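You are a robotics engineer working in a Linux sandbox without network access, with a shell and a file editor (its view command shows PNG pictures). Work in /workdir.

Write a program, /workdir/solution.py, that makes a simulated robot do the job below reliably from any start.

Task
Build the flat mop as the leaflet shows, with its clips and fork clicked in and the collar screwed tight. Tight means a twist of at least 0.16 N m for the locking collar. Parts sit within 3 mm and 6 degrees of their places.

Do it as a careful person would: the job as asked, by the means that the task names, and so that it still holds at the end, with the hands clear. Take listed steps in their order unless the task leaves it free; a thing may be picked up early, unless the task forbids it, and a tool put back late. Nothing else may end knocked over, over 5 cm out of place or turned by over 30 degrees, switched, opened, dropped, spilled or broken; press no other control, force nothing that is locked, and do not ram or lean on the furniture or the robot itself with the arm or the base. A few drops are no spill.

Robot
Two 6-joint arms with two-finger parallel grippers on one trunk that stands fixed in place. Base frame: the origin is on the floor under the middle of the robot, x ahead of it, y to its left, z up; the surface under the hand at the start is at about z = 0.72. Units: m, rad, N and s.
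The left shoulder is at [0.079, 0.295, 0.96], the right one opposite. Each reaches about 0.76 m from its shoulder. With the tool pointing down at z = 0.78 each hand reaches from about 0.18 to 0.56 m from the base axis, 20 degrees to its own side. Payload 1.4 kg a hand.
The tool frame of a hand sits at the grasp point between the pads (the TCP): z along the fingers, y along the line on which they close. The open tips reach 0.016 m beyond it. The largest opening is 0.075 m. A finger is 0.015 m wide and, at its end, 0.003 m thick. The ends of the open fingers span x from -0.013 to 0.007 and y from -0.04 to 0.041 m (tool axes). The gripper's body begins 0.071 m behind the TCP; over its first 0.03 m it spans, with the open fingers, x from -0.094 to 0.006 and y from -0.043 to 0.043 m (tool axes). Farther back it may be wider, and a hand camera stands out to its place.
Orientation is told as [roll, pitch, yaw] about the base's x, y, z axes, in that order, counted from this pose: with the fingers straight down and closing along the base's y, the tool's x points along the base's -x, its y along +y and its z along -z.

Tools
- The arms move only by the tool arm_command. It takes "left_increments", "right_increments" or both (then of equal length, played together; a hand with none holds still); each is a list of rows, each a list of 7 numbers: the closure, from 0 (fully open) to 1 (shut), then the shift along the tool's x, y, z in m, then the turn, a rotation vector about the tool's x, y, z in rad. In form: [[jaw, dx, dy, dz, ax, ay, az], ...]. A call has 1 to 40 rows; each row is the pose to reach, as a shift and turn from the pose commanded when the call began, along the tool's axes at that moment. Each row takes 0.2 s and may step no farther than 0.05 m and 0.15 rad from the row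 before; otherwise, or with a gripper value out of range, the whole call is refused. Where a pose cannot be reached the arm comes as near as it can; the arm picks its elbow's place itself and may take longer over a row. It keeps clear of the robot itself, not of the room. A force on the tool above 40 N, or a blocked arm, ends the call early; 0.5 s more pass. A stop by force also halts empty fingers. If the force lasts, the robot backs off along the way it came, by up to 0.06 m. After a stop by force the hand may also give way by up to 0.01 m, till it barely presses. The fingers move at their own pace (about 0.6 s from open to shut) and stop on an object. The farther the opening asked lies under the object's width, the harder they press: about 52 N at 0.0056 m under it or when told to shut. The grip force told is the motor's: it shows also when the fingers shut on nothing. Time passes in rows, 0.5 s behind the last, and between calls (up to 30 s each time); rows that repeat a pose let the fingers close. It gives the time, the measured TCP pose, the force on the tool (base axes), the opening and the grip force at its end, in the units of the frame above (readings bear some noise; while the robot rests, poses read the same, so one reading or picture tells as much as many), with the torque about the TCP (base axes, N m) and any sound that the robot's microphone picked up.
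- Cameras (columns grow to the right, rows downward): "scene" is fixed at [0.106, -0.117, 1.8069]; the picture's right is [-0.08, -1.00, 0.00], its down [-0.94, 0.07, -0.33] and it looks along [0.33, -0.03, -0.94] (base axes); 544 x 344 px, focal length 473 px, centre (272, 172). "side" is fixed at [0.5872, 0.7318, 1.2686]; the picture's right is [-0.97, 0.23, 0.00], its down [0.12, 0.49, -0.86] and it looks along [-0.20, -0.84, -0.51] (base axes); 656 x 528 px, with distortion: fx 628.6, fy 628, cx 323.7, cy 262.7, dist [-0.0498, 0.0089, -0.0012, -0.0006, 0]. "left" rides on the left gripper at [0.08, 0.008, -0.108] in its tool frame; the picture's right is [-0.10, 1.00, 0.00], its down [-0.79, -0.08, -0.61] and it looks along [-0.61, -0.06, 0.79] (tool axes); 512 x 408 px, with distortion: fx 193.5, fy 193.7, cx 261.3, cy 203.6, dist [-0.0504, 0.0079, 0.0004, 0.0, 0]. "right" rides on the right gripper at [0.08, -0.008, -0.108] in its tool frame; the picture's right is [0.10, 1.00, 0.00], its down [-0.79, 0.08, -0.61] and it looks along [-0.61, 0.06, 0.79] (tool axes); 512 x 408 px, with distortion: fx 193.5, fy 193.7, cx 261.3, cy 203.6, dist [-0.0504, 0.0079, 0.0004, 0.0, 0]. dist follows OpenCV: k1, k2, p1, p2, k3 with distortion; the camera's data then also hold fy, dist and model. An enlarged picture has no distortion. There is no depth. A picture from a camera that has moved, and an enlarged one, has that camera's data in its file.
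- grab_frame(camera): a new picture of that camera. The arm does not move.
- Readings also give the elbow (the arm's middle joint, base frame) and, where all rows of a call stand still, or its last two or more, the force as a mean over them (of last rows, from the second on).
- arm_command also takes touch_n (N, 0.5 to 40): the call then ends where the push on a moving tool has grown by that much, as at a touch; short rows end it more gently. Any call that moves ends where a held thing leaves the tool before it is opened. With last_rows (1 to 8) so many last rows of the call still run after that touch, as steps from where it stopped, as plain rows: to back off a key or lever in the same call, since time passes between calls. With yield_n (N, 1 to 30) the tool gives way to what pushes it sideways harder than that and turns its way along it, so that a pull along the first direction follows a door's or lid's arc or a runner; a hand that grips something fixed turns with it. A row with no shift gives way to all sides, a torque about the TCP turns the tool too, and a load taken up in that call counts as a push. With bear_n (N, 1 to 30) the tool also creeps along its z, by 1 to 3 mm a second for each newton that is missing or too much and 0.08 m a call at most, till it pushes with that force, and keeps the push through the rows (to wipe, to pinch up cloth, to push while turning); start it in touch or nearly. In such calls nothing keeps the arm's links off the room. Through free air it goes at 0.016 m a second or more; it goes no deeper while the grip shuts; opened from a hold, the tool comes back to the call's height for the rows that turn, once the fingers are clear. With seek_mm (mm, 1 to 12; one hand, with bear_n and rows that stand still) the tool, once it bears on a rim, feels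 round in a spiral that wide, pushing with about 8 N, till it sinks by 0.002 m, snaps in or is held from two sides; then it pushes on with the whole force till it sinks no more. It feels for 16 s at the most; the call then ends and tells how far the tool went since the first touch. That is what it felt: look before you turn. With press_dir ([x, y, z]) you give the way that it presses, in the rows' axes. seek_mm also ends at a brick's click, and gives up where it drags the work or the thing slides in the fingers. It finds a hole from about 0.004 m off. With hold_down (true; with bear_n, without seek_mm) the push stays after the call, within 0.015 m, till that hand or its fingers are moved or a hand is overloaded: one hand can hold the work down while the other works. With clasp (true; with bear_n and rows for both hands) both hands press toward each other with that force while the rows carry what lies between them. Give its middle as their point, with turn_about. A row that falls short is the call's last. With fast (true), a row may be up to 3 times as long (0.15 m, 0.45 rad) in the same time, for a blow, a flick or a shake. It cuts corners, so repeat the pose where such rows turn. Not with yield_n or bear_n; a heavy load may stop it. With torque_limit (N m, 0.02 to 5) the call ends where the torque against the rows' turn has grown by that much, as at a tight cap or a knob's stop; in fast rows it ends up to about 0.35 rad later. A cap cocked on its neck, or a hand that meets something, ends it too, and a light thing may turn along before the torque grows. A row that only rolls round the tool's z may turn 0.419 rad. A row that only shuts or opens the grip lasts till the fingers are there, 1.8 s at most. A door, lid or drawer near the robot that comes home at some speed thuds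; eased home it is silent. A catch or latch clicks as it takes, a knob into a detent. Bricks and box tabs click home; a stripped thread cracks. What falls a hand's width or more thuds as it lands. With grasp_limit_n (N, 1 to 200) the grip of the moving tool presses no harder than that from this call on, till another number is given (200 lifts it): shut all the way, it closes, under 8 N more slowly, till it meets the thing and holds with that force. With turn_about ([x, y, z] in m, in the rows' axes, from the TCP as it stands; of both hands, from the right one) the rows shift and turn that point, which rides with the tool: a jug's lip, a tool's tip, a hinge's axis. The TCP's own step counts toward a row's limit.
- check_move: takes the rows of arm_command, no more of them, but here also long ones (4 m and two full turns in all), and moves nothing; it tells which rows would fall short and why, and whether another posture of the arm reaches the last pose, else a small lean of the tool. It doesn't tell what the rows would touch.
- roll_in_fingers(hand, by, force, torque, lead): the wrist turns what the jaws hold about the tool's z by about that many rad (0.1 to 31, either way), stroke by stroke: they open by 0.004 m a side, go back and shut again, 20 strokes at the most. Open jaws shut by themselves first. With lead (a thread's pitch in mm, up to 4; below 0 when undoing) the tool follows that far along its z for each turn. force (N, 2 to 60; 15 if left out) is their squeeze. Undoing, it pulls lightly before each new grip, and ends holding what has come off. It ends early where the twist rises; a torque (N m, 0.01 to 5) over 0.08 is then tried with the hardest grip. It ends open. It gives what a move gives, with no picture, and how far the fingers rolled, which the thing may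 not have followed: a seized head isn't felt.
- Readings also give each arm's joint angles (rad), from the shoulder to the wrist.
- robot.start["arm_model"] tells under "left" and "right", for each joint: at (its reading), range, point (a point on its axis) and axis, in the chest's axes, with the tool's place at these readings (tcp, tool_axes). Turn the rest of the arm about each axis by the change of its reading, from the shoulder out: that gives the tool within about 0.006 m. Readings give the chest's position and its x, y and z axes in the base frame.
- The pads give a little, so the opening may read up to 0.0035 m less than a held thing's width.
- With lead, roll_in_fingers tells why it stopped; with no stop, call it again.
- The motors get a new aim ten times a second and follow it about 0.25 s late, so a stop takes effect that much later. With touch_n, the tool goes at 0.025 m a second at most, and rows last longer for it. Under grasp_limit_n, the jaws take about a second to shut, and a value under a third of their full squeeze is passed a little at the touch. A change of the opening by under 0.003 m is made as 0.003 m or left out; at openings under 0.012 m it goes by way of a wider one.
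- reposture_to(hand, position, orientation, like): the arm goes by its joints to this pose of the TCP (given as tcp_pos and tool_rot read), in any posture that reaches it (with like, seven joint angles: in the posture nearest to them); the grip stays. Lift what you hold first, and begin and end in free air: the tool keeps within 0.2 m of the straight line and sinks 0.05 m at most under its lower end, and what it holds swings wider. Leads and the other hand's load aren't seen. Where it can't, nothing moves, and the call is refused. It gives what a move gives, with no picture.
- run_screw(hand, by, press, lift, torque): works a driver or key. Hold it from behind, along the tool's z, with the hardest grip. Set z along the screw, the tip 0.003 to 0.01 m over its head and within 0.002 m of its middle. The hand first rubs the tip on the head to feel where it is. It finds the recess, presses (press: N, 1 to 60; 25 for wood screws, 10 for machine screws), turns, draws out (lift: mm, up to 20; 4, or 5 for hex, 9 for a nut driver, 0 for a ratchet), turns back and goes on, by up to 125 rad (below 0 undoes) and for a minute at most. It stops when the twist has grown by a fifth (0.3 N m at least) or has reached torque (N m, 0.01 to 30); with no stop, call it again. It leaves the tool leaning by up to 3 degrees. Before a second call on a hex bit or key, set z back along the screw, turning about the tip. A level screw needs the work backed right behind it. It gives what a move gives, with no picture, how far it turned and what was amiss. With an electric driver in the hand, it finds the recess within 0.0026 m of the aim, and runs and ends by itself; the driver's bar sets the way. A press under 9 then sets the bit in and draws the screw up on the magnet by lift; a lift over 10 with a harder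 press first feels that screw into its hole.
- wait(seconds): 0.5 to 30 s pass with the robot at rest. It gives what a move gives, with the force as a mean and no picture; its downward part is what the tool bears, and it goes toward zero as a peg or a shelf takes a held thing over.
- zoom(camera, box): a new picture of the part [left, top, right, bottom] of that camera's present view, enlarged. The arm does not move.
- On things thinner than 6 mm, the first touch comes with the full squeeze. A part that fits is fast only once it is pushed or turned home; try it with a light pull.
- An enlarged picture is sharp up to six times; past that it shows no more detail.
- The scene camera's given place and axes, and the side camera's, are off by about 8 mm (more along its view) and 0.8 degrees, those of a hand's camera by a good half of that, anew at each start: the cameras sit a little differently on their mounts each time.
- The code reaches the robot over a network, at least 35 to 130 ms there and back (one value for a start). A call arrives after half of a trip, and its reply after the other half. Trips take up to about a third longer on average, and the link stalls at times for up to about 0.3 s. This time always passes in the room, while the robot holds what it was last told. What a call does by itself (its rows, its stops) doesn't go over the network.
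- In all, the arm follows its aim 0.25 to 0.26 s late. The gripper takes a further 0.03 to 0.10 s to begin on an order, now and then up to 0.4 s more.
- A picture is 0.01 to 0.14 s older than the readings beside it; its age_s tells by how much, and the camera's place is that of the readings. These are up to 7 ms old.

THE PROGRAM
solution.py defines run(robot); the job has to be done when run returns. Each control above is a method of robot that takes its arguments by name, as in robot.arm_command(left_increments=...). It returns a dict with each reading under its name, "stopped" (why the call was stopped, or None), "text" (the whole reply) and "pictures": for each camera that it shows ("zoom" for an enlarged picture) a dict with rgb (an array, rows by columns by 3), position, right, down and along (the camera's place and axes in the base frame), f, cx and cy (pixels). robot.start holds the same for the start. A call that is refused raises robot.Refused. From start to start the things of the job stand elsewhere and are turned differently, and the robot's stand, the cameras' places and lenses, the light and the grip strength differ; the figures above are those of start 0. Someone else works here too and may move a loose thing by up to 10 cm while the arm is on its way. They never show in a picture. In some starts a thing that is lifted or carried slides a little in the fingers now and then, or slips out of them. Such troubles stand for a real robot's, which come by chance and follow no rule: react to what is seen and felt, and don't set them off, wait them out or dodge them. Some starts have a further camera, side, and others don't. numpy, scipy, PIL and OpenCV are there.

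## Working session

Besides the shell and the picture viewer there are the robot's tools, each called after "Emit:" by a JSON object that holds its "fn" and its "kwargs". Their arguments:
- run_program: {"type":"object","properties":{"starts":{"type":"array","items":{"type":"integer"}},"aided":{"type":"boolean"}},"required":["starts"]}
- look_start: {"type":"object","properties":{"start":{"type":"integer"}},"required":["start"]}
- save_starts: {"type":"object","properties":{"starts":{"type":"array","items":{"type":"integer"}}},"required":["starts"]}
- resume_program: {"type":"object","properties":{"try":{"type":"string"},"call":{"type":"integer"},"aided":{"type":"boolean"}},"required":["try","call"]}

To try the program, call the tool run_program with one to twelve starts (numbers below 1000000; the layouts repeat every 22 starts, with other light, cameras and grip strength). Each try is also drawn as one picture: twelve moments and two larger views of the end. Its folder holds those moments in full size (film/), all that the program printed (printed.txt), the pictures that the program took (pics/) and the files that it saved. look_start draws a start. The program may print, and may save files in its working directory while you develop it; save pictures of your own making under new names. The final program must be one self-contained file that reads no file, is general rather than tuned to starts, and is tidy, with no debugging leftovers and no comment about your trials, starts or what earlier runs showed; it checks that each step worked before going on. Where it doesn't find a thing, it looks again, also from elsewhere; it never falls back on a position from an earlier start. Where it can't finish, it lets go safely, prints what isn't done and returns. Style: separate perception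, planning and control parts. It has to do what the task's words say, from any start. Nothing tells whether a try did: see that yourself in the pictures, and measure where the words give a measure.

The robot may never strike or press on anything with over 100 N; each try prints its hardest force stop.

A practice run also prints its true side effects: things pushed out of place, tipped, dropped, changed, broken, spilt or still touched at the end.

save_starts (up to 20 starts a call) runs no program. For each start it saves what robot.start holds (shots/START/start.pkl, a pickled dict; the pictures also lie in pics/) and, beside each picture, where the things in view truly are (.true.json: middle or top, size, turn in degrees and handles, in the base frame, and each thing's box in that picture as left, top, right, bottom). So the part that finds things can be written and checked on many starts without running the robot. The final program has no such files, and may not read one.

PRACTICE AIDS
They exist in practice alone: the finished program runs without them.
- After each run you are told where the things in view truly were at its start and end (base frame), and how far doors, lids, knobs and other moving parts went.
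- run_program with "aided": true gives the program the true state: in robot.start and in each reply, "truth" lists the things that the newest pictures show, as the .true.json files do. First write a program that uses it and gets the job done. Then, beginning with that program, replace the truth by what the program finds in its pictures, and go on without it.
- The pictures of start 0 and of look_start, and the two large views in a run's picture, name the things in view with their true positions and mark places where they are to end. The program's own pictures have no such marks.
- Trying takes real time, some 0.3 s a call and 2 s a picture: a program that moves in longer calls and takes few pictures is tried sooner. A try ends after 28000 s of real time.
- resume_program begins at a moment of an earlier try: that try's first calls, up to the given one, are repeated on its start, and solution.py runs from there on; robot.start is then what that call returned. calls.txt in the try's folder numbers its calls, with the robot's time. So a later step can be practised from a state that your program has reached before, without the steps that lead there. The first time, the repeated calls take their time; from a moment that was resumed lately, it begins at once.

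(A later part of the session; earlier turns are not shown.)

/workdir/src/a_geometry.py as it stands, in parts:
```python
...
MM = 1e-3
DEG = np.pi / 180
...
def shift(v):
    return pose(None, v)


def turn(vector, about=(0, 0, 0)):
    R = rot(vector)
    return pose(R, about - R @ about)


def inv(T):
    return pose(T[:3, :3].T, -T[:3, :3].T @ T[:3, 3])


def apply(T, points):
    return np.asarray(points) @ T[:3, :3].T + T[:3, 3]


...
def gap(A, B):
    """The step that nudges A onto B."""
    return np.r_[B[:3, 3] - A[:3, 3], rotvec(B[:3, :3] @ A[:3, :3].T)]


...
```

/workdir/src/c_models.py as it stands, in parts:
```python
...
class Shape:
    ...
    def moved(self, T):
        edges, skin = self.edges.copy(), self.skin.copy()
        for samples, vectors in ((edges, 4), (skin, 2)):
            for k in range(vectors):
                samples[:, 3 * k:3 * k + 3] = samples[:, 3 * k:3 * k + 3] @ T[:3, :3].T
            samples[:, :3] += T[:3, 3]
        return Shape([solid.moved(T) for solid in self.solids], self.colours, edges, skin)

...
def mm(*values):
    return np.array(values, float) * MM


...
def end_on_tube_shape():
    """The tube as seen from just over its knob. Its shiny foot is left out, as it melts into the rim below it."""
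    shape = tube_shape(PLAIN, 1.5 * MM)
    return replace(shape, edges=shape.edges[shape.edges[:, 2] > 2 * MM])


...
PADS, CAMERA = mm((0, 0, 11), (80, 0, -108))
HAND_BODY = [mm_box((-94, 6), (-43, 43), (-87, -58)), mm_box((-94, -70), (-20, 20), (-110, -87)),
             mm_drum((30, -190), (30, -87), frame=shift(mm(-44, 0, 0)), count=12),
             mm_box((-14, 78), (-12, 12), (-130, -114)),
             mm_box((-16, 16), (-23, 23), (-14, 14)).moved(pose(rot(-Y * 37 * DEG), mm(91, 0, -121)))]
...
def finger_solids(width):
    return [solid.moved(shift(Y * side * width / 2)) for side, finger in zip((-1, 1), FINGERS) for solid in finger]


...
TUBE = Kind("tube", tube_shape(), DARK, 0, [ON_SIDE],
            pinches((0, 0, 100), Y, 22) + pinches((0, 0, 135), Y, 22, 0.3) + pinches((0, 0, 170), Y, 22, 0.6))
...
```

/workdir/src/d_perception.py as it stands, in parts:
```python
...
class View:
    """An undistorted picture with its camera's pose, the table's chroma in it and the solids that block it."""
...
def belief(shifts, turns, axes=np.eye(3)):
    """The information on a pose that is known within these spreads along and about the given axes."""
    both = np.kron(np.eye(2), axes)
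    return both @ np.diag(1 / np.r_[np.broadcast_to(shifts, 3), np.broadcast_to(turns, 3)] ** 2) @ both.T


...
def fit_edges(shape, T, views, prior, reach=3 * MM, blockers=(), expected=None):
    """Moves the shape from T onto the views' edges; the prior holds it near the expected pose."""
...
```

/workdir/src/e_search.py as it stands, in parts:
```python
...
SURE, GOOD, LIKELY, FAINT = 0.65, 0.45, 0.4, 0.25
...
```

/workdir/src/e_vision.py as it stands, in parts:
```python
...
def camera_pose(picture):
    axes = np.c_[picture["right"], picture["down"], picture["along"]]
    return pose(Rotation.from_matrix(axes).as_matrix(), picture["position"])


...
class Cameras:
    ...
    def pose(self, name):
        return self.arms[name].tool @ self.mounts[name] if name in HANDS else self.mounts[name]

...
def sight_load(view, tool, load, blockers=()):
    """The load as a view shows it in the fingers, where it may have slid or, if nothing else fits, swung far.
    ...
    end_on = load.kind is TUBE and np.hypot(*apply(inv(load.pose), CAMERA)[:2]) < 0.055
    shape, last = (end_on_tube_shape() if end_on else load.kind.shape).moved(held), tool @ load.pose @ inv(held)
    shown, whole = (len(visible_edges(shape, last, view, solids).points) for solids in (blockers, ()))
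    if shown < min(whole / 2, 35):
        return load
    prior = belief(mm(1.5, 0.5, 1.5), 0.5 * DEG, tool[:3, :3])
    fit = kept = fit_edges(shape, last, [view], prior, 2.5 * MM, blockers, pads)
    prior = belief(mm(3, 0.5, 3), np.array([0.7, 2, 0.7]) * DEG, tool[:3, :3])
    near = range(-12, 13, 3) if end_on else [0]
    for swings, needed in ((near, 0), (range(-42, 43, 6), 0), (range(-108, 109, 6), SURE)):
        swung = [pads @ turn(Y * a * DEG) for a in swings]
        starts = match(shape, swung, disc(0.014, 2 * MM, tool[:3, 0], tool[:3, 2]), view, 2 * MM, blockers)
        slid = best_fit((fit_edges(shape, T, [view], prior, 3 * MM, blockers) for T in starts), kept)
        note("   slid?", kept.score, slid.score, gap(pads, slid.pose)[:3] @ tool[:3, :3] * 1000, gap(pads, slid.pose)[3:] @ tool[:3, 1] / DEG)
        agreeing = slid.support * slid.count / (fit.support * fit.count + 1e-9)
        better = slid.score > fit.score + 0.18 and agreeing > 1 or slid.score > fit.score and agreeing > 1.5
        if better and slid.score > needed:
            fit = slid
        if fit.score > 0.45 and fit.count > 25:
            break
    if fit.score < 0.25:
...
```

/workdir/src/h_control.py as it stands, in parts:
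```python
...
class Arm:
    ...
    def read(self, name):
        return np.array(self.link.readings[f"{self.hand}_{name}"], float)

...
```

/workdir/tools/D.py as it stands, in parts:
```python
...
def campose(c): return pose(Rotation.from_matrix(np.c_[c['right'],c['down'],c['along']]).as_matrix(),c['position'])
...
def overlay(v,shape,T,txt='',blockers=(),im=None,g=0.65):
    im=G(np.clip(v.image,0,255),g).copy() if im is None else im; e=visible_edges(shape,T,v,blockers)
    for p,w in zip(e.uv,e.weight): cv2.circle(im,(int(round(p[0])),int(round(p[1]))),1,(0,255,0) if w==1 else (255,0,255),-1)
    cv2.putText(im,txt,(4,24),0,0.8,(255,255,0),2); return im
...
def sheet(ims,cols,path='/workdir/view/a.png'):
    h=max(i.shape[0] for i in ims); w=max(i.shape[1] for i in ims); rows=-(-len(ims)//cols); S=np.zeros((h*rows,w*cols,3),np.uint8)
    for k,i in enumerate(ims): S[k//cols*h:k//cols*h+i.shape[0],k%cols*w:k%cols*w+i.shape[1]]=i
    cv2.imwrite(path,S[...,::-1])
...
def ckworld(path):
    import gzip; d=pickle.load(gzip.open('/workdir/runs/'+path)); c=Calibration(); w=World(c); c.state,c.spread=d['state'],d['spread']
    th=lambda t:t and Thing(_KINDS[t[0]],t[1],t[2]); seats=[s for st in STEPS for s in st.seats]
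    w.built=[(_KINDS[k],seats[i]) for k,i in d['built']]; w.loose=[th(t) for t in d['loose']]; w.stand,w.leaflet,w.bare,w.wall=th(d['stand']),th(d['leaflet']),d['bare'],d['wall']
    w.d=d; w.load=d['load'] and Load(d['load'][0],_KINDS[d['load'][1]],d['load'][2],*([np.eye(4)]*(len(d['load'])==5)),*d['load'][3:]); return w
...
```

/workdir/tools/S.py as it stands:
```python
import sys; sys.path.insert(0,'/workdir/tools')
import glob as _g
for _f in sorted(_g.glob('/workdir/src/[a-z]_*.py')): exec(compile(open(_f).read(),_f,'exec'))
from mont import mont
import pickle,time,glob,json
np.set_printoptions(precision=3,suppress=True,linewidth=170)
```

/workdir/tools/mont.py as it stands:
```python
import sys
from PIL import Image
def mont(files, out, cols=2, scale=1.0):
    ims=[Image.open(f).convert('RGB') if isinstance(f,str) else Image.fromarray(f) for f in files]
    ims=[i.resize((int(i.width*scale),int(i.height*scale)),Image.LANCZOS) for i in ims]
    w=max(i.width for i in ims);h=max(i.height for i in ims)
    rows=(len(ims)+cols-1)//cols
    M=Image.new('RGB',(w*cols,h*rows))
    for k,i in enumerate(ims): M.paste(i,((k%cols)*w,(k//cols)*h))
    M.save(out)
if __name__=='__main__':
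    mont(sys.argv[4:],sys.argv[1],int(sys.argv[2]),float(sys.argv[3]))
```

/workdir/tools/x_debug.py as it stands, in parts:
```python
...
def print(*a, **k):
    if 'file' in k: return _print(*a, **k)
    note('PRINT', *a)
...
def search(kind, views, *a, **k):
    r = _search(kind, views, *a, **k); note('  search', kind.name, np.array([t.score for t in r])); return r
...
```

```bash
cd /workdir && cat > /tmp/t153.py <<'E'
from D import *
import S, builtins
def note(*a,**k): print('     ',*[np.round(x,2) if not isinstance(x,str) else x for x in a])
S.note=note
w=ckworld('085_start153/ck_463.pkl'); d=w.d
mount=d['mounts']['right']; load0=w.load
nom=camera_pose(d['lenses']['right']) if False else None
print('load in tool', load0.pose[:3,3]*1000, 'grasp pt', apply(inv(load0.pose),PADS)*1000)
def view(run,n,width=0.0205):
    p=f'/workdir/runs/{run}/pics/{n:03d}_zoom'; j=json.load(open(p+'.json')); rgb=cv2.imread(p+'.png')[...,::-1].copy()
    cam=campose(j); tool=cam@inv(mount)
    bl=[s.moved(tool) for s in finger_solids(width)+HAND_BODY[:1]]
    v=View(rgb,cam,j['f'],(j['cx']-.5,j['cy']-.5),d['chromas']['right'],bl); v.rgb=rgb
    return v,tool
ims=[]
for run,ns in (('085_start153',(514,519,524,527)),('084_start153',(491,494,517,539))):
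    load=load0
    for n in ns:
        v,tool=view(run,n)
        try: load=sight_load(v,tool,load,())
        except Trouble as e: print(e)
        g=gap(load0.pose,load.pose)
        print(run,n,'moved',g[:3]*1000,g[3:]/DEG,'grasp pt',apply(inv(load.pose),PADS)*1000,'foot z',(tool@load.pose)[2,3])
        ims.append(cv2.resize(overlay(v,end_on_tube_shape(),tool@load.pose,f'{run[:3]} {n}',g=0.55),(400,320)))
sheet(ims,4,'/tmp/m153.png')
E
tools/py /tmp/t153.py
```

```text
load in tool [-37.8     0.414 101.872] grasp pt [-0.484 -0.043 98.42 ]
         slid? 0.87 0.87 [ 0.18 -0.    0.59] 0.59
085_start153 514 moved [ 0.002 -0.002  0.001] [0.001 0.001 0.   ] grasp pt [-0.484 -0.042 98.42 ] foot z 0.7899150730841062
         slid? 0.91 0.78 [4.86 0.36 2.6 ] 2.86
085_start153 519 moved [-0.715 -0.935 -0.2  ] [ 0.498 -0.508  0.182] grasp pt [-0.348 -0.018 98.514] foot z 0.8418908951347647
         slid? 0.91 0.76 [5.46 0.37 2.82] 3.58
085_start153 524 moved [-0.441 -0.866 -0.114] [ 0.479 -0.298  0.176] grasp pt [-0.423 -0.054 98.486] foot z 0.8332400119666548
         slid? 0.92 0.76 [5.48 0.41 2.82] 3.6
085_start153 527 moved [-0.345 -0.87  -0.087] [ 0.479 -0.274  0.175] grasp pt [-0.364 -0.049 98.474] foot z 0.8213226669010956
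         slid? 0.53 0.65 [-5.39 -0.26 12.53] -0.47
084_start153 491 moved [1.153 0.735 0.067] [-0.119  0.157 -0.111] grasp pt [ 0.339 -0.518 98.05 ] foot z 0.7911842797567037
         slid? 0.5 0.63 [ 1.15  0.   15.02] 3.42
084_start153 494 moved [ 0.875  1.194 -0.188] [-0.289 -0.027 -0.162] grasp pt [ 0.3   -0.678 97.924] foot z 0.8501189420347244
         slid? 0.46 0.49 [-4.14  0.15 10.89] -7.82
084_start153 517 moved [ 0.456  0.243 -0.595] [-0.054 -0.2   -0.039] grasp pt [ 0.052 -0.178 97.698] foot z 0.8501604269429445
         slid? 0.42 0.45 [-5.89 -0.05 14.76] -11.4
         slid? 0.42 0.38 [-3.57 -0.08  2.58] -30.86
         slid? 0.42 0.45 [ 4.45  0.12 -5.41] -30.59
084_start153 539 moved [-0.265  0.526 -1.257] [-0.169 -0.485 -0.077] grasp pt [-0.382 -0.259 97.367] foot z 0.8441982212805752
```

View /tmp/m153.png

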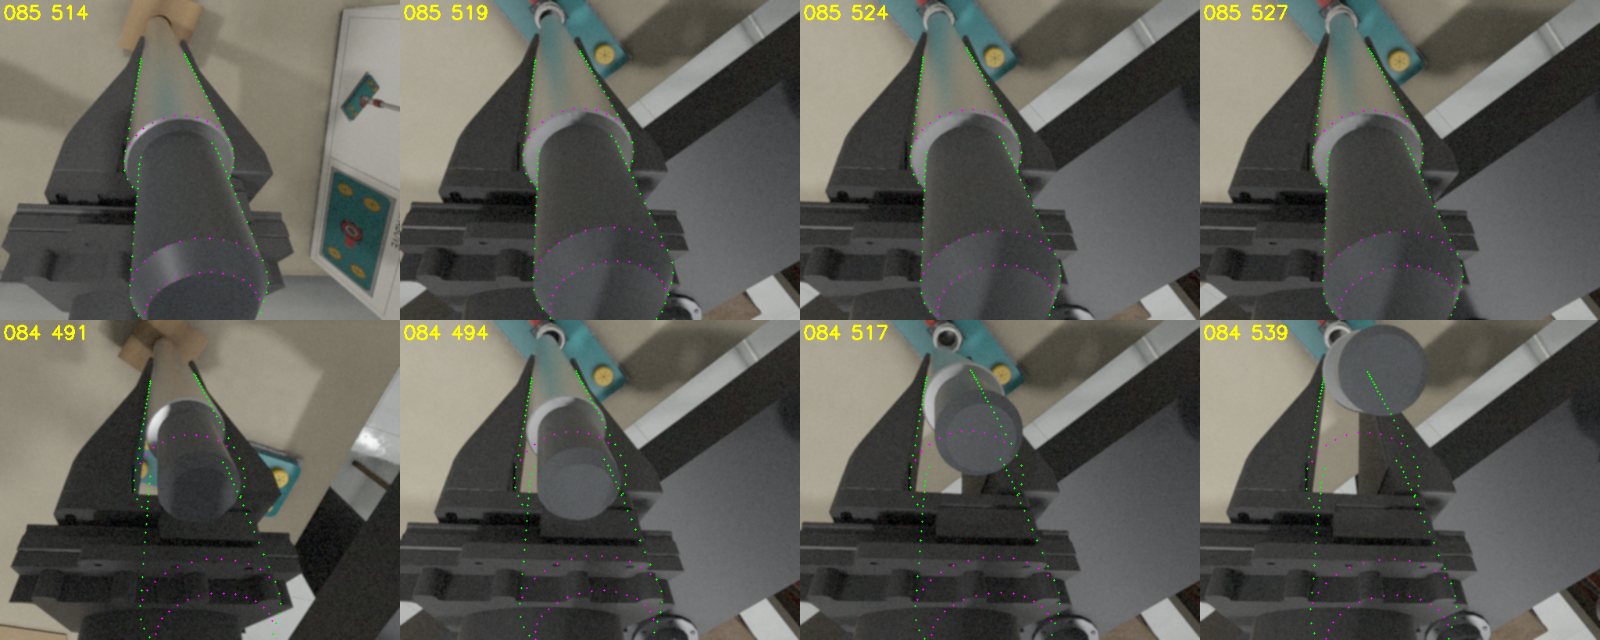

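```bash
cd /workdir && grep -n "^def match" -A34 src/d_perception.py | cut -d- -f2- | cut -c1-150; ls runs/085_start153 | grep -v -E "^fit_|^ck_"; ls runs/081_start115/rec 2>/dev/null | head -5; grep -n "sight_load" -B2 -A12 tools/x_debug.py | cut -c1-250 | head -70; grep -n "    def slide" -A22 src/h_control.py | cut -d- -f2-; grep -n "    def follow" -A22 src/h_control.py | cut -d- -f2-
```

```text
236:def match(shape, poses, offsets, view, grain, blockers=(), keep=3):
    """The few poses, each shifted by one of the offsets, that look most like the view, for a grid of that grain."""
    blur = max(0.55 * grain * view.scale(apply(poses[0], shape.corners.mean(axis=0))), 0.7)
    edge_field = cv2.GaussianBlur(view.edge_field, (0, 0), blur) * max(1.0, 1.3 * blur)
    ranked = []
    for T in poses:
        edges = visible_edges(shape, T, view, blockers, most=140)
        skin, colours = visible_skin(shape, T, view, blockers, most=50)
        if len(edges.points) < 12 or not len(skin) or not edges.outline.any():
            continue
        doubled = np.c_[edges.across[:, 0] ** 2 - edges.across[:, 1] ** 2, 2 * edges.across.prod(axis=1)]
        fringe = (edges.points + (edges.outside - edges.points) * grain / (2 * MM))[edges.outline][::2]
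        on_edges, inside, outside = (view.project(apply(T, points)[:, None] + offsets)
                                     for points in (edges.points, skin, fringe))
        lines = np.minimum((sample(edge_field, on_edges) * doubled[:, None]).sum(axis=2), 1)
        merit = (edges.weight @ (lines * view.shows(on_edges, 0)) / edges.weight.sum()
                 + (view.like(colours, inside) * view.shows(inside, 0)).mean(axis=0)
                 - 0.7 * view.like(edges.colour[edges.outline][::2], outside).mean(axis=0))
        ranked += [(merit[k], shift(offsets[k]) @ T) for k in np.argsort(-merit)[:6]]
    best = []
    for _, T in sorted(ranked, key=lambda item: -item[0]):
        steps = [gap(T, other) for other in best]
        if all(np.linalg.norm(step[:3]) > 2.5 * grain or np.linalg.norm(step[3:]) > 0.4 for step in steps):
            best.append(T)
            if len(best) == keep:
                break
    return best


def disc(radius, grain, u=X, v=Y):
    """Offsets on a grid in the plane of u and v."""
    steps = np.arange(-int(radius / grain), int(radius / grain) + 1) * grain
    a, b = (column.ravel() for column in np.meshgrid(steps, steps))
    return (np.outer(a, u) + np.outer(b, v))[np.hypot(a, b) <= radius]

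calls.txt
film
film.png
log.txt
pics
printed.txt
rec
solution.py
020_tiles.pkl
053_tiles.pkl
058_thing.pkl
068_load.pkl
073_load.pkl
56-            if _FITS:
57-                f, shape, views = _FITS[-1] if last else max(_FITS, key=lambda x: x[0].score)
58:                if name == 'sight_load':
59-                    _record('load', view=a[0], tool=a[1], kind=a[2].kind.name, pose=a[2].pose, gripped=a[2].gripped, width=a[2].width, blockers=a[3], result=res and res.pose, truth=_truth(a[2].kind, apply(a[1] @ a[2].pose, a[2].kind.middle)))
60-                    if res is not None: f = min((x[0] for x in _FITS), key=lambda f: np.abs(inv(a[1]) @ f.pose @ shift(-PADS) @ a[2].gripped - res.pose).max())
61-                if name == 'sight_thing':
62-                    _record('thing', view=views[0], kind=a[3].kind.name, pose=a[3].pose, result=f.pose, blockers=a[1].blockers(a[3]), truth=_truth(a[3].kind, apply(f.pose, a[3].kind.middle)))
63-                    if res is not None: f = min((x[0] for x in _FITS), key=lambda f: np.abs(f.pose - res[0]).max())
64-                txt = '%s %.2f %.2f n%d' % (name.split('_')[1], f.support, f.colour, f.count)
65-                _save(views[-1], shape, f.pose, txt)
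66-                extra = ''
67-                if name == 'sight_thing': extra = a[3].kind.name + ' ' + _truth(a[3].kind, apply(f.pose, a[3].kind.middle)) + ' yaw %.1f' % np.degrees(heading(f.pose[:3, 0]))
68-                if name == 'sight_tube': extra = gap(a[1], f.pose)[3:] / DEG; _record('tube', view=a[0], foot=a[1], blockers=a[2])
69-                if name == 'fit_plate': extra = _truth(PLATE, apply(f.pose, PLATE.middle)) + ' yaw %.1f' % np.degrees(heading(f.pose[:3, 0]))
70:                if name == 'sight_load': extra = gap(a[1] @ shift(PADS), f.pose); extra = str(np.r_[extra[:3] @ a[1][:3, :3] * 1000, extra[3:] @ a[1][:3, :3] / DEG]) + ' ' + _truth(a[2].kind, apply(f.pose @ shift(-PADS) @ a[2].gripped, a[2].kind.m
71-                note(' ', txt, extra)
72-    globals()[name] = outer
73:_wrap('sight_thing'); _wrap('sight_tube'); _wrap('fit_plate'); _wrap('sight_load'); _wrap('find_plate'); _wrap('fit_fingertips')
74-_first = Transfer.solve
75-def _first_logged(self, *a, **k):
76-    chain = _first(self, *a, **k); v = chain[0]
77-    note('plan', ','.join(u.hand[0] + '%d' % (np.degrees(np.arccos(-u.tool[2, 2].clip(-1, 1))) * np.sign(-u.tool[2, 0])) for u in chain), 'at', v.tool[:3, 3], 'crooked' * (v.station.cost > 0), 'spare %.0f' % (1000 * self.spaces[0].calibration.post
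78-    return chain
79-Transfer.solve = _first_logged
80-Arm.push = property(lambda self: -self.read("wrist_force"))
81-_survey = Worker.survey
82-def _survey_logged(self, *a, **k):
83-    try: return _survey(self, *a, **k)
84-    finally:
85-        for t in self.world.loose + [self.world.stand, self.world.leaflet]:
93:    def slide(self, tool, step=0.012):
        """Goes straight to a pose, keeping the lead that the joints' aims have now."""
        start, q = self.tool, self.posture()
        lead, way = inverse(self.hand, self.aim)[0] - q, gap(start, tool)
        count = int(max(np.linalg.norm(way[:3]) / step, np.linalg.norm(way[3:]) / (0.6 * ROW_TURN),
                        np.abs(self.posture(tool) - q).max() / (8 * step))) + 1
        aims = [forward(self.hand, self.posture(nudge(start, way * (k + 1) / count)) + lead) for k in range(count)]
        self.play(aims + aims[-1:] * 2)

    def exert(self, force, point, tool=None):
        """Leans on what the hand touches, here or at a pose, with about this force at a point; tells if it could."""
        q = self.posture(tool)
        return self.follow([q + self.lead + give(self.hand, q, point, force)], 0.3, leaning=True)

    def relax(self):
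        self.follow([self.posture() + self.lead], 0.4)

    def open_to(self, width):
        self.closure = 1 - min(width, WIDEST) / WIDEST
        self.play([self.aim])

    @contextmanager
    def way_back(self, width=None):
81:    def follow(self, postures, pace=1.0, leaning=False):
        postures = [inverse(self.hand, self.aim)[0], *postures]
        aims = [T for a, b in zip(postures, postures[1:]) for T in joint_rows(self.hand, a, b, pace)]
        return self.play(aims + aims[-1:] * 2, leaning)

    def travel(self, route):
        """Follows a route through free air, where the aim is known to lie by the reading."""
        if self.guessed:
            self.aim, self.guessed = self.reading, False
        postures = [self.posture(T) for T in forward(self.hand, route[1:])]
        self.follow(np.clip(postures, JOINT_LOW + 0.02, JOINT_HIGH - 0.02))

    def slide(self, tool, step=0.012):
        """Goes straight to a pose, keeping the lead that the joints' aims have now."""
        start, q = self.tool, self.posture()
        lead, way = inverse(self.hand, self.aim)[0] - q, gap(start, tool)
        count = int(max(np.linalg.norm(way[:3]) / step, np.linalg.norm(way[3:]) / (0.6 * ROW_TURN),
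                        np.abs(self.posture(tool) - q).max() / (8 * step))) + 1
        aims = [forward(self.hand, self.posture(nudge(start, way * (k + 1) / count)) + lead) for k in range(count)]
        self.play(aims + aims[-1:] * 2)

    def exert(self, force, point, tool=None):
        """Leans on what the hand touches, here or at a pose, with about this force at a point; tells if it could."""
```

```bash
cd /workdir && cat > /tmp/idx.py <<'E'
from D import *
import re
out=[]
for f in sorted(glob.glob('/workdir/runs/0[4-8]*/rec/*_load.pkl')):
    d=pickle.load(open(f,'rb'))
    if d['result'] is None: continue
    # slide of the part at the pads
    a,b=apply(inv(d['pose']),PADS),apply(inv(d['result']),PADS)
    out.append((f,d['kind'],b-a,np.degrees(np.linalg.norm(gap(d['pose'],d['result'])[3:])),d['truth'],np.hypot(*apply(inv(d['pose']),CAMERA)[:2])))
pickle.dump(out,open('/tmp/loadidx.pkl','wb'))
import collections; print(collections.Counter(o[1] for o in out))
for o in out:
    m=re.search(r'err \[([^\]]*)\]',o[4] or ''); e=np.linalg.norm([float(x) for x in m.group(1).split()]) if m else -1
    if np.linalg.norm(o[2])>0.006 or e>7: print(o[0][14:],o[1],np.round(o[2]*1000,1),'%.0f deg'%o[3],'err %.1f'%e,'off %.3f'%o[5])
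E
tools/py /tmp/idx.py | cut -c1-160 | tail -70
```

```text
081_start126/rec/387_load.pkl pin [0.1 0.  0. ] 0 deg err 17.2 off 0.064
081_start126/rec/399_load.pkl pin [ 0.1 -0.   0.2] 0 deg err 16.7 off 0.064
081_start126/rec/404_load.pkl pin [-0.   0.  -0.1] 0 deg err 16.8 off 0.065
081_start126/rec/412_load.pkl pin [-0.1 -0.  -0.1] 0 deg err 17.0 off 0.065
081_start126/rec/428_load.pkl pin [ 0.1 -0.   0.2] 0 deg err 16.4 off 0.064
081_start126/rec/435_load.pkl pin [-0.1  0.  -0.1] 0 deg err 16.7 off 0.065
081_start126/rec/450_load.pkl pin [ 0.1 -0.   0.2] 0 deg err 17.0 off 0.064
081_start126/rec/456_load.pkl pin [-0.2  0.  -0.3] 0 deg err 17.2 off 0.065
081_start126/rec/511_load.pkl tube [ 1.4 -0.2 -0.3] 1 deg err 20.6 off 0.029
081_start126/rec/516_load.pkl tube [ 0.1 -0.   0. ] 0 deg err 18.9 off 0.029
081_start126/rec/523_load.pkl tube [ 0.  0. -0.] 0 deg err 18.6 off 0.029
081_start126/rec/526_load.pkl tube [ 0. -0.  0.] 0 deg err 18.6 off 0.029
081_start126/rec/546_load.pkl collar [-1.3 -0.1  1.5] 1 deg err 17.2 off 0.138
081_start126/rec/548_load.pkl collar [ 1.3 -0.  -0.8] 1 deg err 18.4 off 0.140
081_start126/rec/568_load.pkl collar [-1.  -0.1  0.2] 0 deg err 21.0 off 0.037
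081_start126/rec/571_load.pkl collar [ 0.2 -0.   0.4] 0 deg err 18.0 off 0.035
081_start126/rec/580_load.pkl collar [-0.4  0.  -0.8] 0 deg err 19.0 off 0.035
081_start126/rec/582_load.pkl collar [ 0.  -0.   0.1] 0 deg err 19.3 off 0.035
081_start126/rec/584_load.pkl collar [0.  0.  0.1] 0 deg err 18.6 off 0.035
081_start126/rec/586_load.pkl collar [-0. -0. -0.] 0 deg err 18.7 off 0.035
081_start126/rec/588_load.pkl collar [-0.   0.  -0.1] 0 deg err 18.7 off 0.035
081_start126/rec/590_load.pkl collar [0. 0. 0.] 0 deg err 18.7 off 0.035
081_start126/rec/596_load.pkl collar [-0.   0.  -0.1] 0 deg err 18.7 off 0.035
081_start126/rec/598_load.pkl collar [-0.  0. -0.] 0 deg err 18.8 off 0.035
081_start126/rec/600_load.pkl collar [0.  0.  0.2] 0 deg err 19.5 off 0.035
081_start126/rec/602_load.pkl collar [-0.  -0.  -0.1] 0 deg err 18.8 off 0.035
081_start127/rec/069_load.pkl clip [-0.9 -0.1 -0.8] 0 deg err 8.0 off 0.054
081_start127/rec/177_load.pkl clip [-0.7 -0.1  0.2] 0 deg err 7.7 off 0.133
081_start127/rec/286_load.pkl socket [-0.1 -0.  -0.5] 0 deg err 7.6 off 0.107
081_start127/rec/313_load.pkl pin [ 0.  -1.3  0.2] 0 deg err 7.2 off 0.143
081_start127/rec/392_load.pkl tube [-1.9  0.  -0.4] 0 deg err 7.4 off 0.038
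081_start127/rec/429_load.pkl collar [-1.7 -0.2  1.6] 0 deg err 7.4 off 0.124
081_start127/rec/456_load.pkl collar [ 0.  -0.1  0.1] 0 deg err 10.0 off 0.149
081_start127/rec/458_load.pkl collar [-0.2  0.  -0.1] 0 deg err 9.7 off 0.149
081_start127/rec/460_load.pkl collar [0.1 0.  0. ] 0 deg err 10.7 off 0.150
081_start127/rec/462_load.pkl collar [-0.1 -0.  -0. ] 0 deg err 10.6 off 0.150
081_start127/rec/467_load.pkl collar [-0. -0. -0.] 0 deg err 10.2 off 0.150
081_start127/rec/469_load.pkl collar [ 0.2 -0.   0.1] 0 deg err 10.3 off 0.150
081_start130/rec/105_load.pkl clip [0.1 0.1 0.3] 0 deg err 11.0 off 0.126
081_start130/rec/107_load.pkl clip [-0.1  0.   0. ] 0 deg err 10.3 off 0.126
081_start130/rec/126_load.pkl clip [-1.4  0.2  0.6] 0 deg err 7.4 off 0.080
081_start130/rec/129_load.pkl clip [-0.  -0.   0.1] 0 deg err 9.1 off 0.081
081_start130/rec/159_load.pkl clip [ 0.6  0.1 -0.8] 0 deg err 11.8 off 0.125
081_start130/rec/161_load.pkl clip [-0.3  0.   0.2] 0 deg err 10.0 off 0.125
081_start130/rec/180_load.pkl clip [-0.4  0.1  1.1] 0 deg err 9.6 off 0.080
081_start130/rec/183_load.pkl clip [ 0.1 -0.  -0. ] 0 deg err 8.5 off 0.081
081_start130/rec/214_load.pkl clip [-1.4  0.1  0.7] 0 deg err 7.3 off 0.080
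081_start130/rec/261_load.pkl clip [0.7 0.2 0.5] 0 deg err 8.1 off 0.132
081_start130/rec/264_load.pkl clip [-0.3 -0.  -0. ] 0 deg err 8.2 off 0.132
081_start130/rec/268_load.pkl clip [ 0.3  0.  -0. ] 0 deg err 7.4 off 0.132
081_start130/rec/293_load.pkl fork [ 0.  -0.2  0.3] 0 deg err 7.3 off 0.127
081_start130/rec/311_load.pkl fork [ 0.  -0.8 -0.8] 0 deg err 7.6 off 0.143
081_start130/rec/321_load.pkl fork [-0.  -0.1  0. ] 0 deg err 7.4 off 0.143
081_start130/rec/349_load.pkl socket [ 1.3  0.1 -1.2] 0 deg err 7.3 off 0.080
081_start130/rec/353_load.pkl socket [ 0.1 -0.  -0.1] 0 deg err 7.1 off 0.079
081_start130/rec/389_load.pkl pin [ 1.   0.4 -0.2] 0 deg err 12.5 off 0.137
081_start130/rec/392_load.pkl pin [ 0.2  0.1 -0.2] 0 deg err 8.4 off 0.137
081_start130/rec/400_load.pkl pin [ 0.3 -0.2 -0.2] 0 deg err 7.8 off 0.136
081_start130/rec/403_load.pkl pin [-0.2 -0.   0.1] 0 deg err 7.8 off 0.136
081_start130/rec/428_load.pkl pin [0.  0.1 0. ] 0 deg err 7.7 off 0.136
081_start130/rec/433_load.pkl pin [-0.1  0.   0. ] 0 deg err 7.7 off 0.136
081_start130/rec/437_load.pkl pin [-0.1 -0.   0.2] 0 deg err 7.6 off 0.136
081_start130/rec/465_load.pkl pin [ 0.1  0.1 -0. ] 0 deg err 8.6 off 0.137
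081_start130/rec/473_load.pkl pin [ 0.2 -0.1 -0.2] 0 deg err 7.9 off 0.136
081_start130/rec/480_load.pkl pin [-0.2  0.   0.1] 0 deg err 8.2 off 0.136
081_start130/rec/538_load.pkl tube [-1.3 -0.  -0.4] 1 deg err 7.4 off 0.028
081_start130/rec/541_load.pkl tube [-0.2 -0.1  0.1] 0 deg err 7.8 off 0.029
081_start130/rec/567_load.pkl collar [-2.4  0.1 -0.6] 1 deg err 8.9 off 0.080
081_start130/rec/570_load.pkl collar [0.1 0.  0.2] 1 deg err 7.4 off 0.084
081_start130/rec/605_load.pkl collar [-0.  0. -0.] 0 deg err 7.1 off 0.027
```

```bash
cd /workdir && cat > /tmp/idx2.py <<'E'
from D import *
out=pickle.load(open('/tmp/loadidx.pkl','rb'))
import collections; print(collections.Counter(o[1] for o in out))
for o in out:
    if np.linalg.norm(o[2])>0.006 or o[3]>9: print(o[0][14:],o[1],np.round(o[2]*1000,1),'%.0f deg'%o[3],'off %.3f'%o[5])
E
tools/py /tmp/idx2.py | cut -c1-160 | sort -k2,2 -s | tail -90
```

```text
Counter({'clip': 1354, 'collar': 1016, 'pin': 583, 'fork': 455, 'tube': 382, 'socket': 307})
063_start76/rec/129_load.pkl clip [ 3.   0.4 -5.3] 2 deg off 0.143
063_start83/rec/098_load.pkl clip [-7.1  0.1 -3.2] 2 deg off 0.132
062_start75/rec/391_load.pkl collar [ 1.6 -0.2  0.3] 11 deg off 0.036
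077_start150/rec/467_load.pkl collar [-6.8  0.2  2.5] 2 deg off 0.141
077_start150/rec/512_load.pkl collar [ 1.7 -0.2  0.2] 11 deg off 0.036
083_start137/rec/519_load.pkl collar [ 1.9 -0.3 -0.3] 12 deg off 0.036
060_start46/rec/267_load.pkl fork [-0.  -6.5 -0.2] 0 deg off 0.008
060_start48/rec/276_load.pkl fork [ -0.1 -12.3   1.7] 2 deg off 0.029
062_start71/rec/238_load.pkl fork [-0.3  9.8 -3.6] 2 deg off 0.117
062_start75/rec/205_load.pkl fork [ 0.1  0.4 18.7] 1 deg off 0.078
064_start71/rec/237_load.pkl fork [ 0.3 15.3 -2.8] 3 deg off 0.118
085_start153/rec/305_load.pkl fork [-0.  -0.1 -4.1] 22 deg off 0.009
041_start10/rec/612_load.pkl pin [ 1.6  0.3 -0.1] 19 deg off 0.166
049_start29/rec/397_load.pkl pin [ 2.8 -0.2 -0.8] 18 deg off 0.094
049_start29/rec/417_load.pkl pin [-2.7  0.3  0.7] 17 deg off 0.120
066_start95/rec/372_load.pkl pin [-1.  -0.3 -2.1] 18 deg off 0.095
046_start28/rec/328_load.pkl socket [-0.  -2.   9.2] 2 deg off 0.128
046_start15/rec/449_load.pkl tube [ 0.1  0.1 13.7] 0 deg off 0.029
```

```bash
cd /workdir && python - <<'E'
p='src/e_vision.py'; s=open(p).read()
old='''    near = range(-12, 13, 3) if end_on else [0]
    for swings, needed in ((near, 0), (range(-42, 43, 6), 0), (range(-108, 109, 6), SURE)):
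        swung = [pads @ turn(Y * a * DEG) for a in swings]
'''
new='''    near = range(-12, 13, 3) if end_on else [0]
    slides = mm(0, -18, -36, 18) if load.kind is TUBE else [0]
    for swings, needed in ((near, 0), (range(-42, 43, 6), 0), (range(-108, 109, 6), SURE)):
        swung = [pads @ turn(Y * a * DEG) @ shift(slide * held[:3, 2]) for slide in slides for a in swings]
'''
assert old in s; open(p,'w').write(s.replace(old,new))
E
time tools/py /tmp/t153.py
```

```text
load in tool [-37.8     0.414 101.872] grasp pt [-0.484 -0.043 98.42 ]
         slid? 0.87 0.87 [ 0.18 -0.    0.59] 0.59
085_start153 514 moved [ 0.002 -0.002  0.001] [0.001 0.001 0.   ] grasp pt [-0.484 -0.042 98.42 ] foot z 0.7899150730841062
         slid? 0.91 0.71 [ 12.3    0.47 -13.55] 6.82
085_start153 519 moved [-0.715 -0.935 -0.2  ] [ 0.498 -0.508  0.182] grasp pt [-0.348 -0.018 98.514] foot z 0.8418908951347647
         slid? 0.91 0.76 [5.46 0.37 2.82] 3.58
085_start153 524 moved [-0.441 -0.866 -0.114] [ 0.479 -0.298  0.176] grasp pt [-0.423 -0.054 98.486] foot z 0.8332400119666548
         slid? 0.92 0.7 [ 11.57   0.3  -11.17] 6.57
085_start153 527 moved [-0.345 -0.87  -0.087] [ 0.479 -0.274  0.175] grasp pt [-0.364 -0.049 98.474] foot z 0.8213226669010956
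         slid? 0.53 0.65 [10.61  0.65 -9.67] 5.15
084_start153 491 moved [1.153 0.735 0.067] [-0.119  0.157 -0.111] grasp pt [ 0.339 -0.518 98.05 ] foot z 0.7911842797567037
         slid? 0.5 0.7 [ 12.65   0.51 -12.85] 8.76
084_start153 494 moved [26.268 -0.236 -8.821] [0.394 8.326 0.122] grasp pt [ 8.629 -0.458 82.406] foot z 0.8682446780091942
         slid? 0.56 0.67 [ 5.66  0.18 -9.87] -4.95
084_start153 517 moved [25.532 -0.103 -8.72 ] [0.399 8.377 0.163] grasp pt [ 7.867 -0.612 82.688] foot z 0.8676474545698586
         slid? 0.47 0.59 [-10.62  -0.11  34.47] -12.9
084_start153 539 moved [25.401 -0.512 -8.691] [0.56  8.411 0.184] grasp pt [ 7.696 -0.438 82.753] foot z 0.8609808069238121
real	0m2.762s
user	0m2.666s
sys	0m0.088s
```

View /tmp/m153.png

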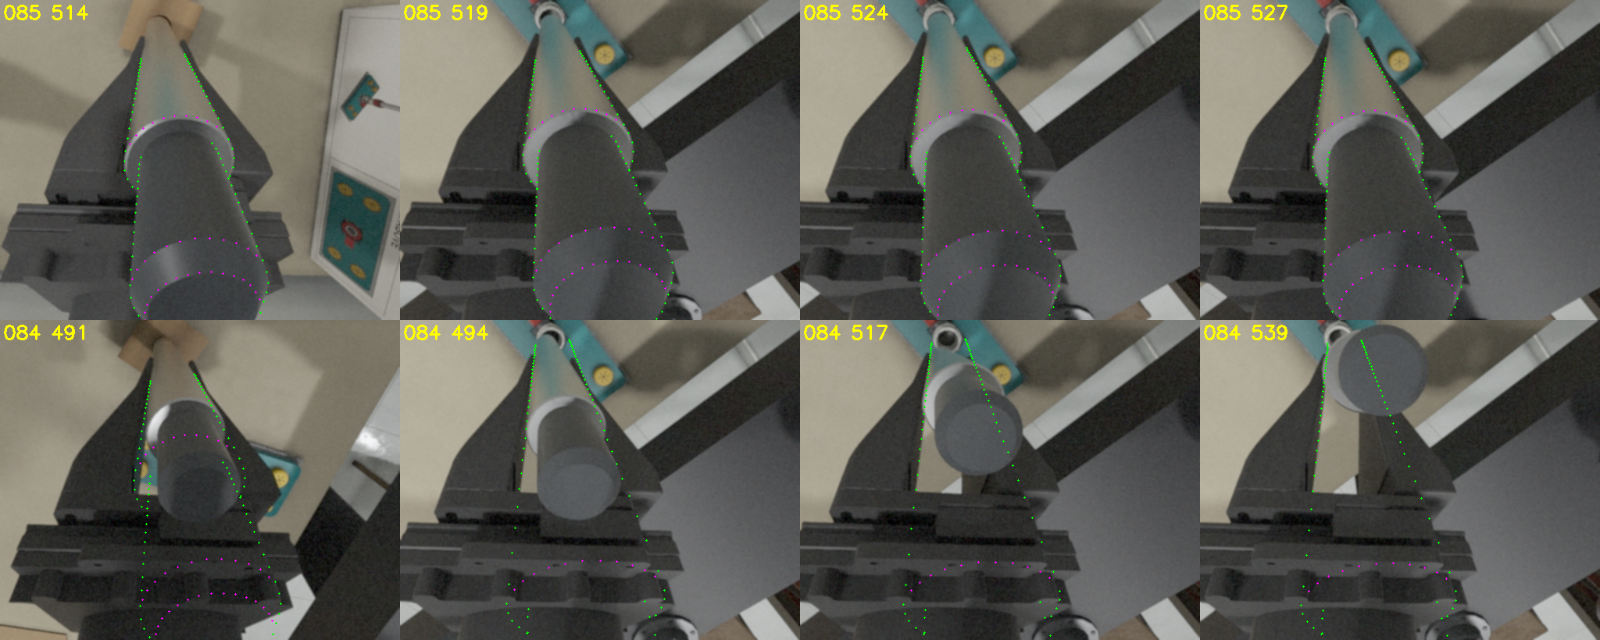

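```bash
cd /workdir && cat > /tmp/t153c.py <<'E'
exec(open('/tmp/t153.py').read().split('ims=[]')[0])
ims=[]
for n in (491,494):
  v,tool=view('084_start153',n)
  pads,held=tool@shift(PADS),shift(-PADS)@load0.gripped
  shape=end_on_tube_shape().moved(held)
  prior = belief(mm(3, 0.5, 3), np.array([0.7, 2, 0.7]) * DEG, tool[:3, :3])
  for s in range(-36,13,4):
    T=pads@shift(s*MM*held[:3,2])
    f=fit_edges(shape,T,[v],prior,3*MM,())
    p=inv(tool)@f.pose@held
    print(n,s,'score %.2f sup %.2f col %.2f n%d'%(f.score,f.support,f.colour,f.count),apply(inv(p),PADS)*1000,gap(load0.pose,p)[3:]/DEG)
    if s in (-24,-20,-16,-12): ims.append(cv2.resize(overlay(v,shape,f.pose,f'{n} {s}',g=0.55),(400,320)))
sheet(ims,4,'/tmp/m153.png')
E
tools/py /tmp/t153c.py; sed -n 100,234p src/d_perception.py | cut -c1-140
```

```text
load in tool [-37.8     0.414 101.872] grasp pt [-0.484 -0.043 98.42 ]
491 -36 score 0.43 sup 0.45 col 0.92 n123 [ -0.049  -0.396 131.809] [ 0.232 -0.569  0.126]
491 -32 score 0.47 sup 0.49 col 0.91 n123 [  0.103  -0.125 130.145] [0.827 0.203 0.305]
491 -28 score 0.54 sup 0.57 col 0.91 n122 [  0.227  -0.088 127.173] [0.879 0.287 0.332]
491 -24 score 0.61 sup 0.64 col 0.93 n128 [  0.407   0.017 123.062] [1.069 0.614 0.376]
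491 -20 score 0.84 sup 0.87 col 0.94 n127 [ -0.415   0.061 116.553] [ 1.13  -0.675  0.305]
491 -16 score 0.55 sup 0.57 col 0.95 n126 [ -0.15   -0.31  112.744] [ 0.31  -0.833  0.176]
491 -12 score 0.57 sup 0.58 col 0.95 n125 [ -0.154  -0.282 108.197] [ 0.117 -1.24   0.06 ]
491 -8 score 0.52 sup 0.53 col 0.97 n134 [  0.24   -0.314 105.732] [ 0.48  -0.133  0.198]
491 -4 score 0.46 sup 0.47 col 0.97 n133 [  0.456  -0.381 101.847] [ 0.284 -0.113  0.107]
491 0 score 0.53 sup 0.56 col 0.92 n118 [ 1.303 -0.391 98.069] [-0.062  0.662 -0.102]
491 4 score 0.58 sup 0.60 col 0.93 n99 [ 0.723 -0.06  95.421] [0.896 1.047 0.326]
491 8 score 0.62 sup 0.64 col 0.94 n77 [ 0.325 -0.399 89.533] [-0.121 -0.877 -0.072]
491 12 score 0.57 sup 0.60 col 0.92 n78 [ 0.517 -0.431 86.275] [0.229 0.072 0.093]
494 -36 score 0.43 sup 0.45 col 0.92 n123 [ -0.2    -0.051 133.476] [ 0.832 -0.369  0.28 ]
494 -32 score 0.48 sup 0.50 col 0.93 n124 [ -0.28   -0.037 129.325] [ 0.864 -0.46   0.278]
494 -28 score 0.51 sup 0.53 col 0.94 n121 [ -0.304  -0.013 125.348] [ 0.864 -0.53   0.298]
494 -24 score 0.58 sup 0.60 col 0.95 n121 [ -0.824  -0.01  121.175] [ 0.845 -1.176  0.325]
494 -20 score 0.91 sup 0.93 col 0.96 n128 [ -0.778  -0.072 116.738] [ 0.836 -0.97   0.285]
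494 -16 score 0.65 sup 0.66 col 0.96 n134 [  3.872  -0.185 113.036] [0.752 1.872 0.248]
494 -12 score 0.62 sup 0.63 col 0.97 n134 [  4.086  -0.215 109.563] [0.773 2.233 0.23 ]
494 -8 score 0.62 sup 0.63 col 0.96 n136 [  5.317  -0.286 106.974] [0.734 3.146 0.187]
494 -4 score 0.61 sup 0.62 col 0.96 n134 [  3.956  -0.353 102.478] [0.631 2.138 0.176]
494 0 score 0.52 sup 0.53 col 0.97 n122 [ 4.573 -0.774 98.18 ] [-0.118  2.067 -0.074]
494 4 score 0.52 sup 0.53 col 0.95 n100 [ 4.932 -0.664 95.052] [0.1   2.776 0.001]
494 8 score 0.55 sup 0.56 col 0.96 n79 [ 4.24  -0.839 89.62 ] [-0.382  1.429 -0.184]
494 12 score 0.61 sup 0.64 col 0.94 n74 [ 3.73  -0.756 84.571] [-0.262  1.03  -0.125]


def visible_edges(shape, T, view, blockers=(), most=400):
    eye = apply(inv(T), view.eye)
    ray = unit(eye - shape.edges[:, :3])
    a, b = (shape.edges[:, 6:9] * ray).sum(axis=1), (shape.edges[:, 9:12] * ray).sum(axis=1)
    flat = (shape.edges[:, 6:9] * shape.edges[:, 9:12]).sum(axis=1)
    contour, opening = a * b < 0, flat > 0.9999
    crease = (np.minimum(a, b) > 0.17) & (opening | (flat < 0.85))
    keep = np.flatnonzero((contour | crease) & (np.abs((shape.edges[:, 3:6] * ray).sum(axis=1)) < 0.96))
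    keep = keep[view.shows(view.project(apply(T, shape.edges[keep, :3])))]
    keep = keep[thinned(len(keep), most)]
    core, tangent, left, right, rest = np.split(shape.edges[keep], [3, 6, 9, 12], axis=1)
    a, b, contour, opening, flat = a[keep, None], b[keep, None], contour[keep], opening[keep], flat[keep, None]
    normal = unit(np.where(contour[:, None], left * np.abs(b) + right * np.abs(a), left + right))
    points, colour = core + rest[:, :1] * normal, rest[:, 1].astype(int)
    sharp = core + rest[:, :1] * (left + right) / (1 + np.maximum(flat, 0))
    world = apply(T, points)
    seen = ~hidden(shape.solids, eye, sharp + 0.1 * MM * normal, -0.03 * MM)
    seen &= ~hidden([*view.blockers, *blockers], view.eye, world + unit(view.eye - world) * 2.5 * MM, 1 * MM)
    seen &= (colour != DARK) | ~hidden(view.blockers, view.eye, 3 * world - 2 * view.eye, 1 * MM)
    outside = points + 2 * MM * normal
    outline = contour.copy()
    for solid, its_colour in zip(shape.solids, shape.colours):
        outline &= (colour != its_colour) | ~solid.crossed(eye, 3 * (points + 1 * MM * normal) - 2 * eye)
    uv = view.project(world)
    along = unit(view.project(apply(T, points + 0.1 * MM * tangent)) - uv)
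    across = np.c_[-along[:, 1], along[:, 0]]
    across *= np.where(((view.project(apply(T, outside)) - uv) * across).sum(axis=1) < 0, -1, 1)[:, None]
    weight = np.where(outline | opening, 1.0, 0.35)
    return Edges(*(column[seen] for column in (points, uv, across, colour, outline, weight, outside)))


def visible_skin(shape, T, view, blockers=(), most=120):
    """Points of the skin that the view shows, in the shape's frame, and their colours."""
    eye = apply(inv(T), view.eye)
    facing = (unit(eye - shape.skin[:, :3]) * shape.skin[:, 3:6]).sum(axis=1)
    skin = shape.skin[facing > 0.15 + 0.7 * (np.arange(len(facing)) * 0.618 % 1)]
    skin = skin[view.shows(view.project(apply(T, skin[:, :3])))]
    skin = skin[thinned(len(skin), most)]
    seen = ~hidden(shape.solids, eye, skin[:, :3] + 0.2 * MM * skin[:, 3:6])
    seen &= ~hidden([*view.blockers, *blockers], view.eye, apply(T, skin[:, :3]), 0.5 * MM)
    return skin[seen, :3], skin[seen, 6].astype(int)


def trace(view, edges, reach):
    """For each sample, the likeliest picture edge within reach pixels across it: its place and clearness."""
    reach = int(np.clip(np.ceil(reach), 2, 40))
    steps = np.arange(-reach - 3, reach + 4)
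    lines = edges.uv[:, None] + steps[:, None] * edges.across[:, None]
    along = np.c_[edges.across[:, 1], -edges.across[:, 0]][:, None]
    profile = sum(sample(view.image, lines + side * along) for side in (-2.6, -1.3, 0, 1.3, 2.6)) / 5
    slope = np.linalg.norm(profile[:, 2:] - profile[:, :-2], axis=2)[:, 1:-1]
    before, here, after = slope[:, :-2], slope[:, 1:-1], slope[:, 2:]
    contrast = here / (profile[:, 3:-3].mean(axis=2) + 25)
    like = view.like(edges.colour, lines)
    inner, outer = like[:, :-6], like[:, 6:]
    doubt = np.where(np.isin(edges.colour, CLEAR_COLOURS), 0.08, 0.45)[:, None]
    fitting = doubt + (1 - doubt) * inner * np.where(edges.outline[:, None], 1 - 0.9 * outer, outer)
    merit = ((here >= before) & (here > after)) * contrast / (contrast + 0.15) * fitting
    best = (merit * np.exp(-(steps[3:-3] / reach) ** 2)).argmax(axis=1)
    before, here, after, contrast, fitting, merit = (
        column[np.arange(len(best)), best] for column in (before, here, after, contrast, fitting, merit))
    curvature = np.minimum(before - 2 * here + after, -1e-6)
    offset = steps[3:-3][best] + np.clip((before - after) / (2 * curvature), -0.5, 0.5)
    clearness = (merit > 0) * ramp(contrast, 0.03, 0.11) * ramp(fitting, 0, 0.45)
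    return edges.uv + offset[:, None] * edges.across, clearness


def belief(shifts, turns, axes=np.eye(3)):
    """The information on a pose that is known within these spreads along and about the given axes."""
    both = np.kron(np.eye(2), axes)
    return both @ np.diag(1 / np.r_[np.broadcast_to(shifts, 3), np.broadcast_to(turns, 3)] ** 2) @ both.T


@dataclass
class Fit:
    """A shape's pose from pictures; the pictures' own information on it and how well they bear it out."""
    pose: np.ndarray
    information: np.ndarray
    support: float
    colour: float
    count: int

    @property
    def score(self):
        return self.support * (0.4 + 0.6 * self.colour) * min(1.0, self.count / 25)


NO_FIT = Fit(np.eye(4), np.zeros((6, 6)), 0.0, 0.0, 0)


def best_fit(fits, default=NO_FIT):
    return max(fits, key=lambda fit: fit.score, default=default)


def fit_edges(shape, T, views, prior, reach=3 * MM, blockers=(), expected=None):
    """Moves the shape from T onto the views' edges; the prior holds it near the expected pose."""
    expected = T if expected is None else expected
    middle = shape.corners.mean(axis=0)
    reaches = [reach, reach]
    while reaches[-1] > 0.9 * MM:
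        reaches.append(reaches[-1] * 0.6)
    for reach in reaches + reaches[-1:]:
        found = []
        for view in views:
            edges = visible_edges(shape, T, view, blockers)
            if len(edges.points):
                scale = view.scale(apply(T, middle))
                found.append((view, edges, scale, *trace(view, edges, reach * scale)))
        for _ in range(3):
            information, pull, agreed, total, count = np.zeros((6, 6)), np.zeros(6), 0.0, 1e-9, 0
            for view, edges, scale, targets, clearness in found:
                world = apply(T, edges.points)
                local = (world - view.eye) @ view.camera[:3, :3]
                miss = ((targets - view.project(world)) * edges.across).sum(axis=1)
                slope = np.c_[edges.across, -(edges.across * local[:, :2]).sum(axis=1) / local[:, 2]]
                slope = slope * view.f / local[:, 2:] @ view.camera[:3, :3].T
                jacobian = np.c_[slope, np.cross(world - T[:3, 3], slope)]
                swelling = edges.outline * scale
                spread = np.hypot(0.35, 0.25 * reach * scale)
                weight = edges.weight * clearness / (1 + (miss / (2 * spread)) ** 2) ** 2 / (3 * spread**2)
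                coupling = jacobian.T @ (weight * swelling)
                firmness = weight @ swelling**2 + 1 / OUTLINE_DOUBT**2
                information += jacobian.T @ (jacobian * weight[:, None]) - np.outer(coupling, coupling) / firmness
                pull += jacobian.T @ (weight * miss) - coupling * (weight @ (swelling * miss)) / firmness
                agreed += edges.weight @ (clearness * (np.abs(miss) < np.hypot(0.9, 0.5 * MM * scale)))
                total, count = total + edges.weight.sum(), count + len(miss)
            T = nudge(T, np.linalg.solve(information + prior, pull + prior @ gap(T, expected)))
    likes = [np.zeros(1)]
    for view in views:
        points, colours = visible_skin(shape, T, view, blockers)
        likes.append(view.like(colours, view.project(apply(T, points))))
    return Fit(T, information, agreed / total, float(np.concatenate(likes).mean()), count)
```

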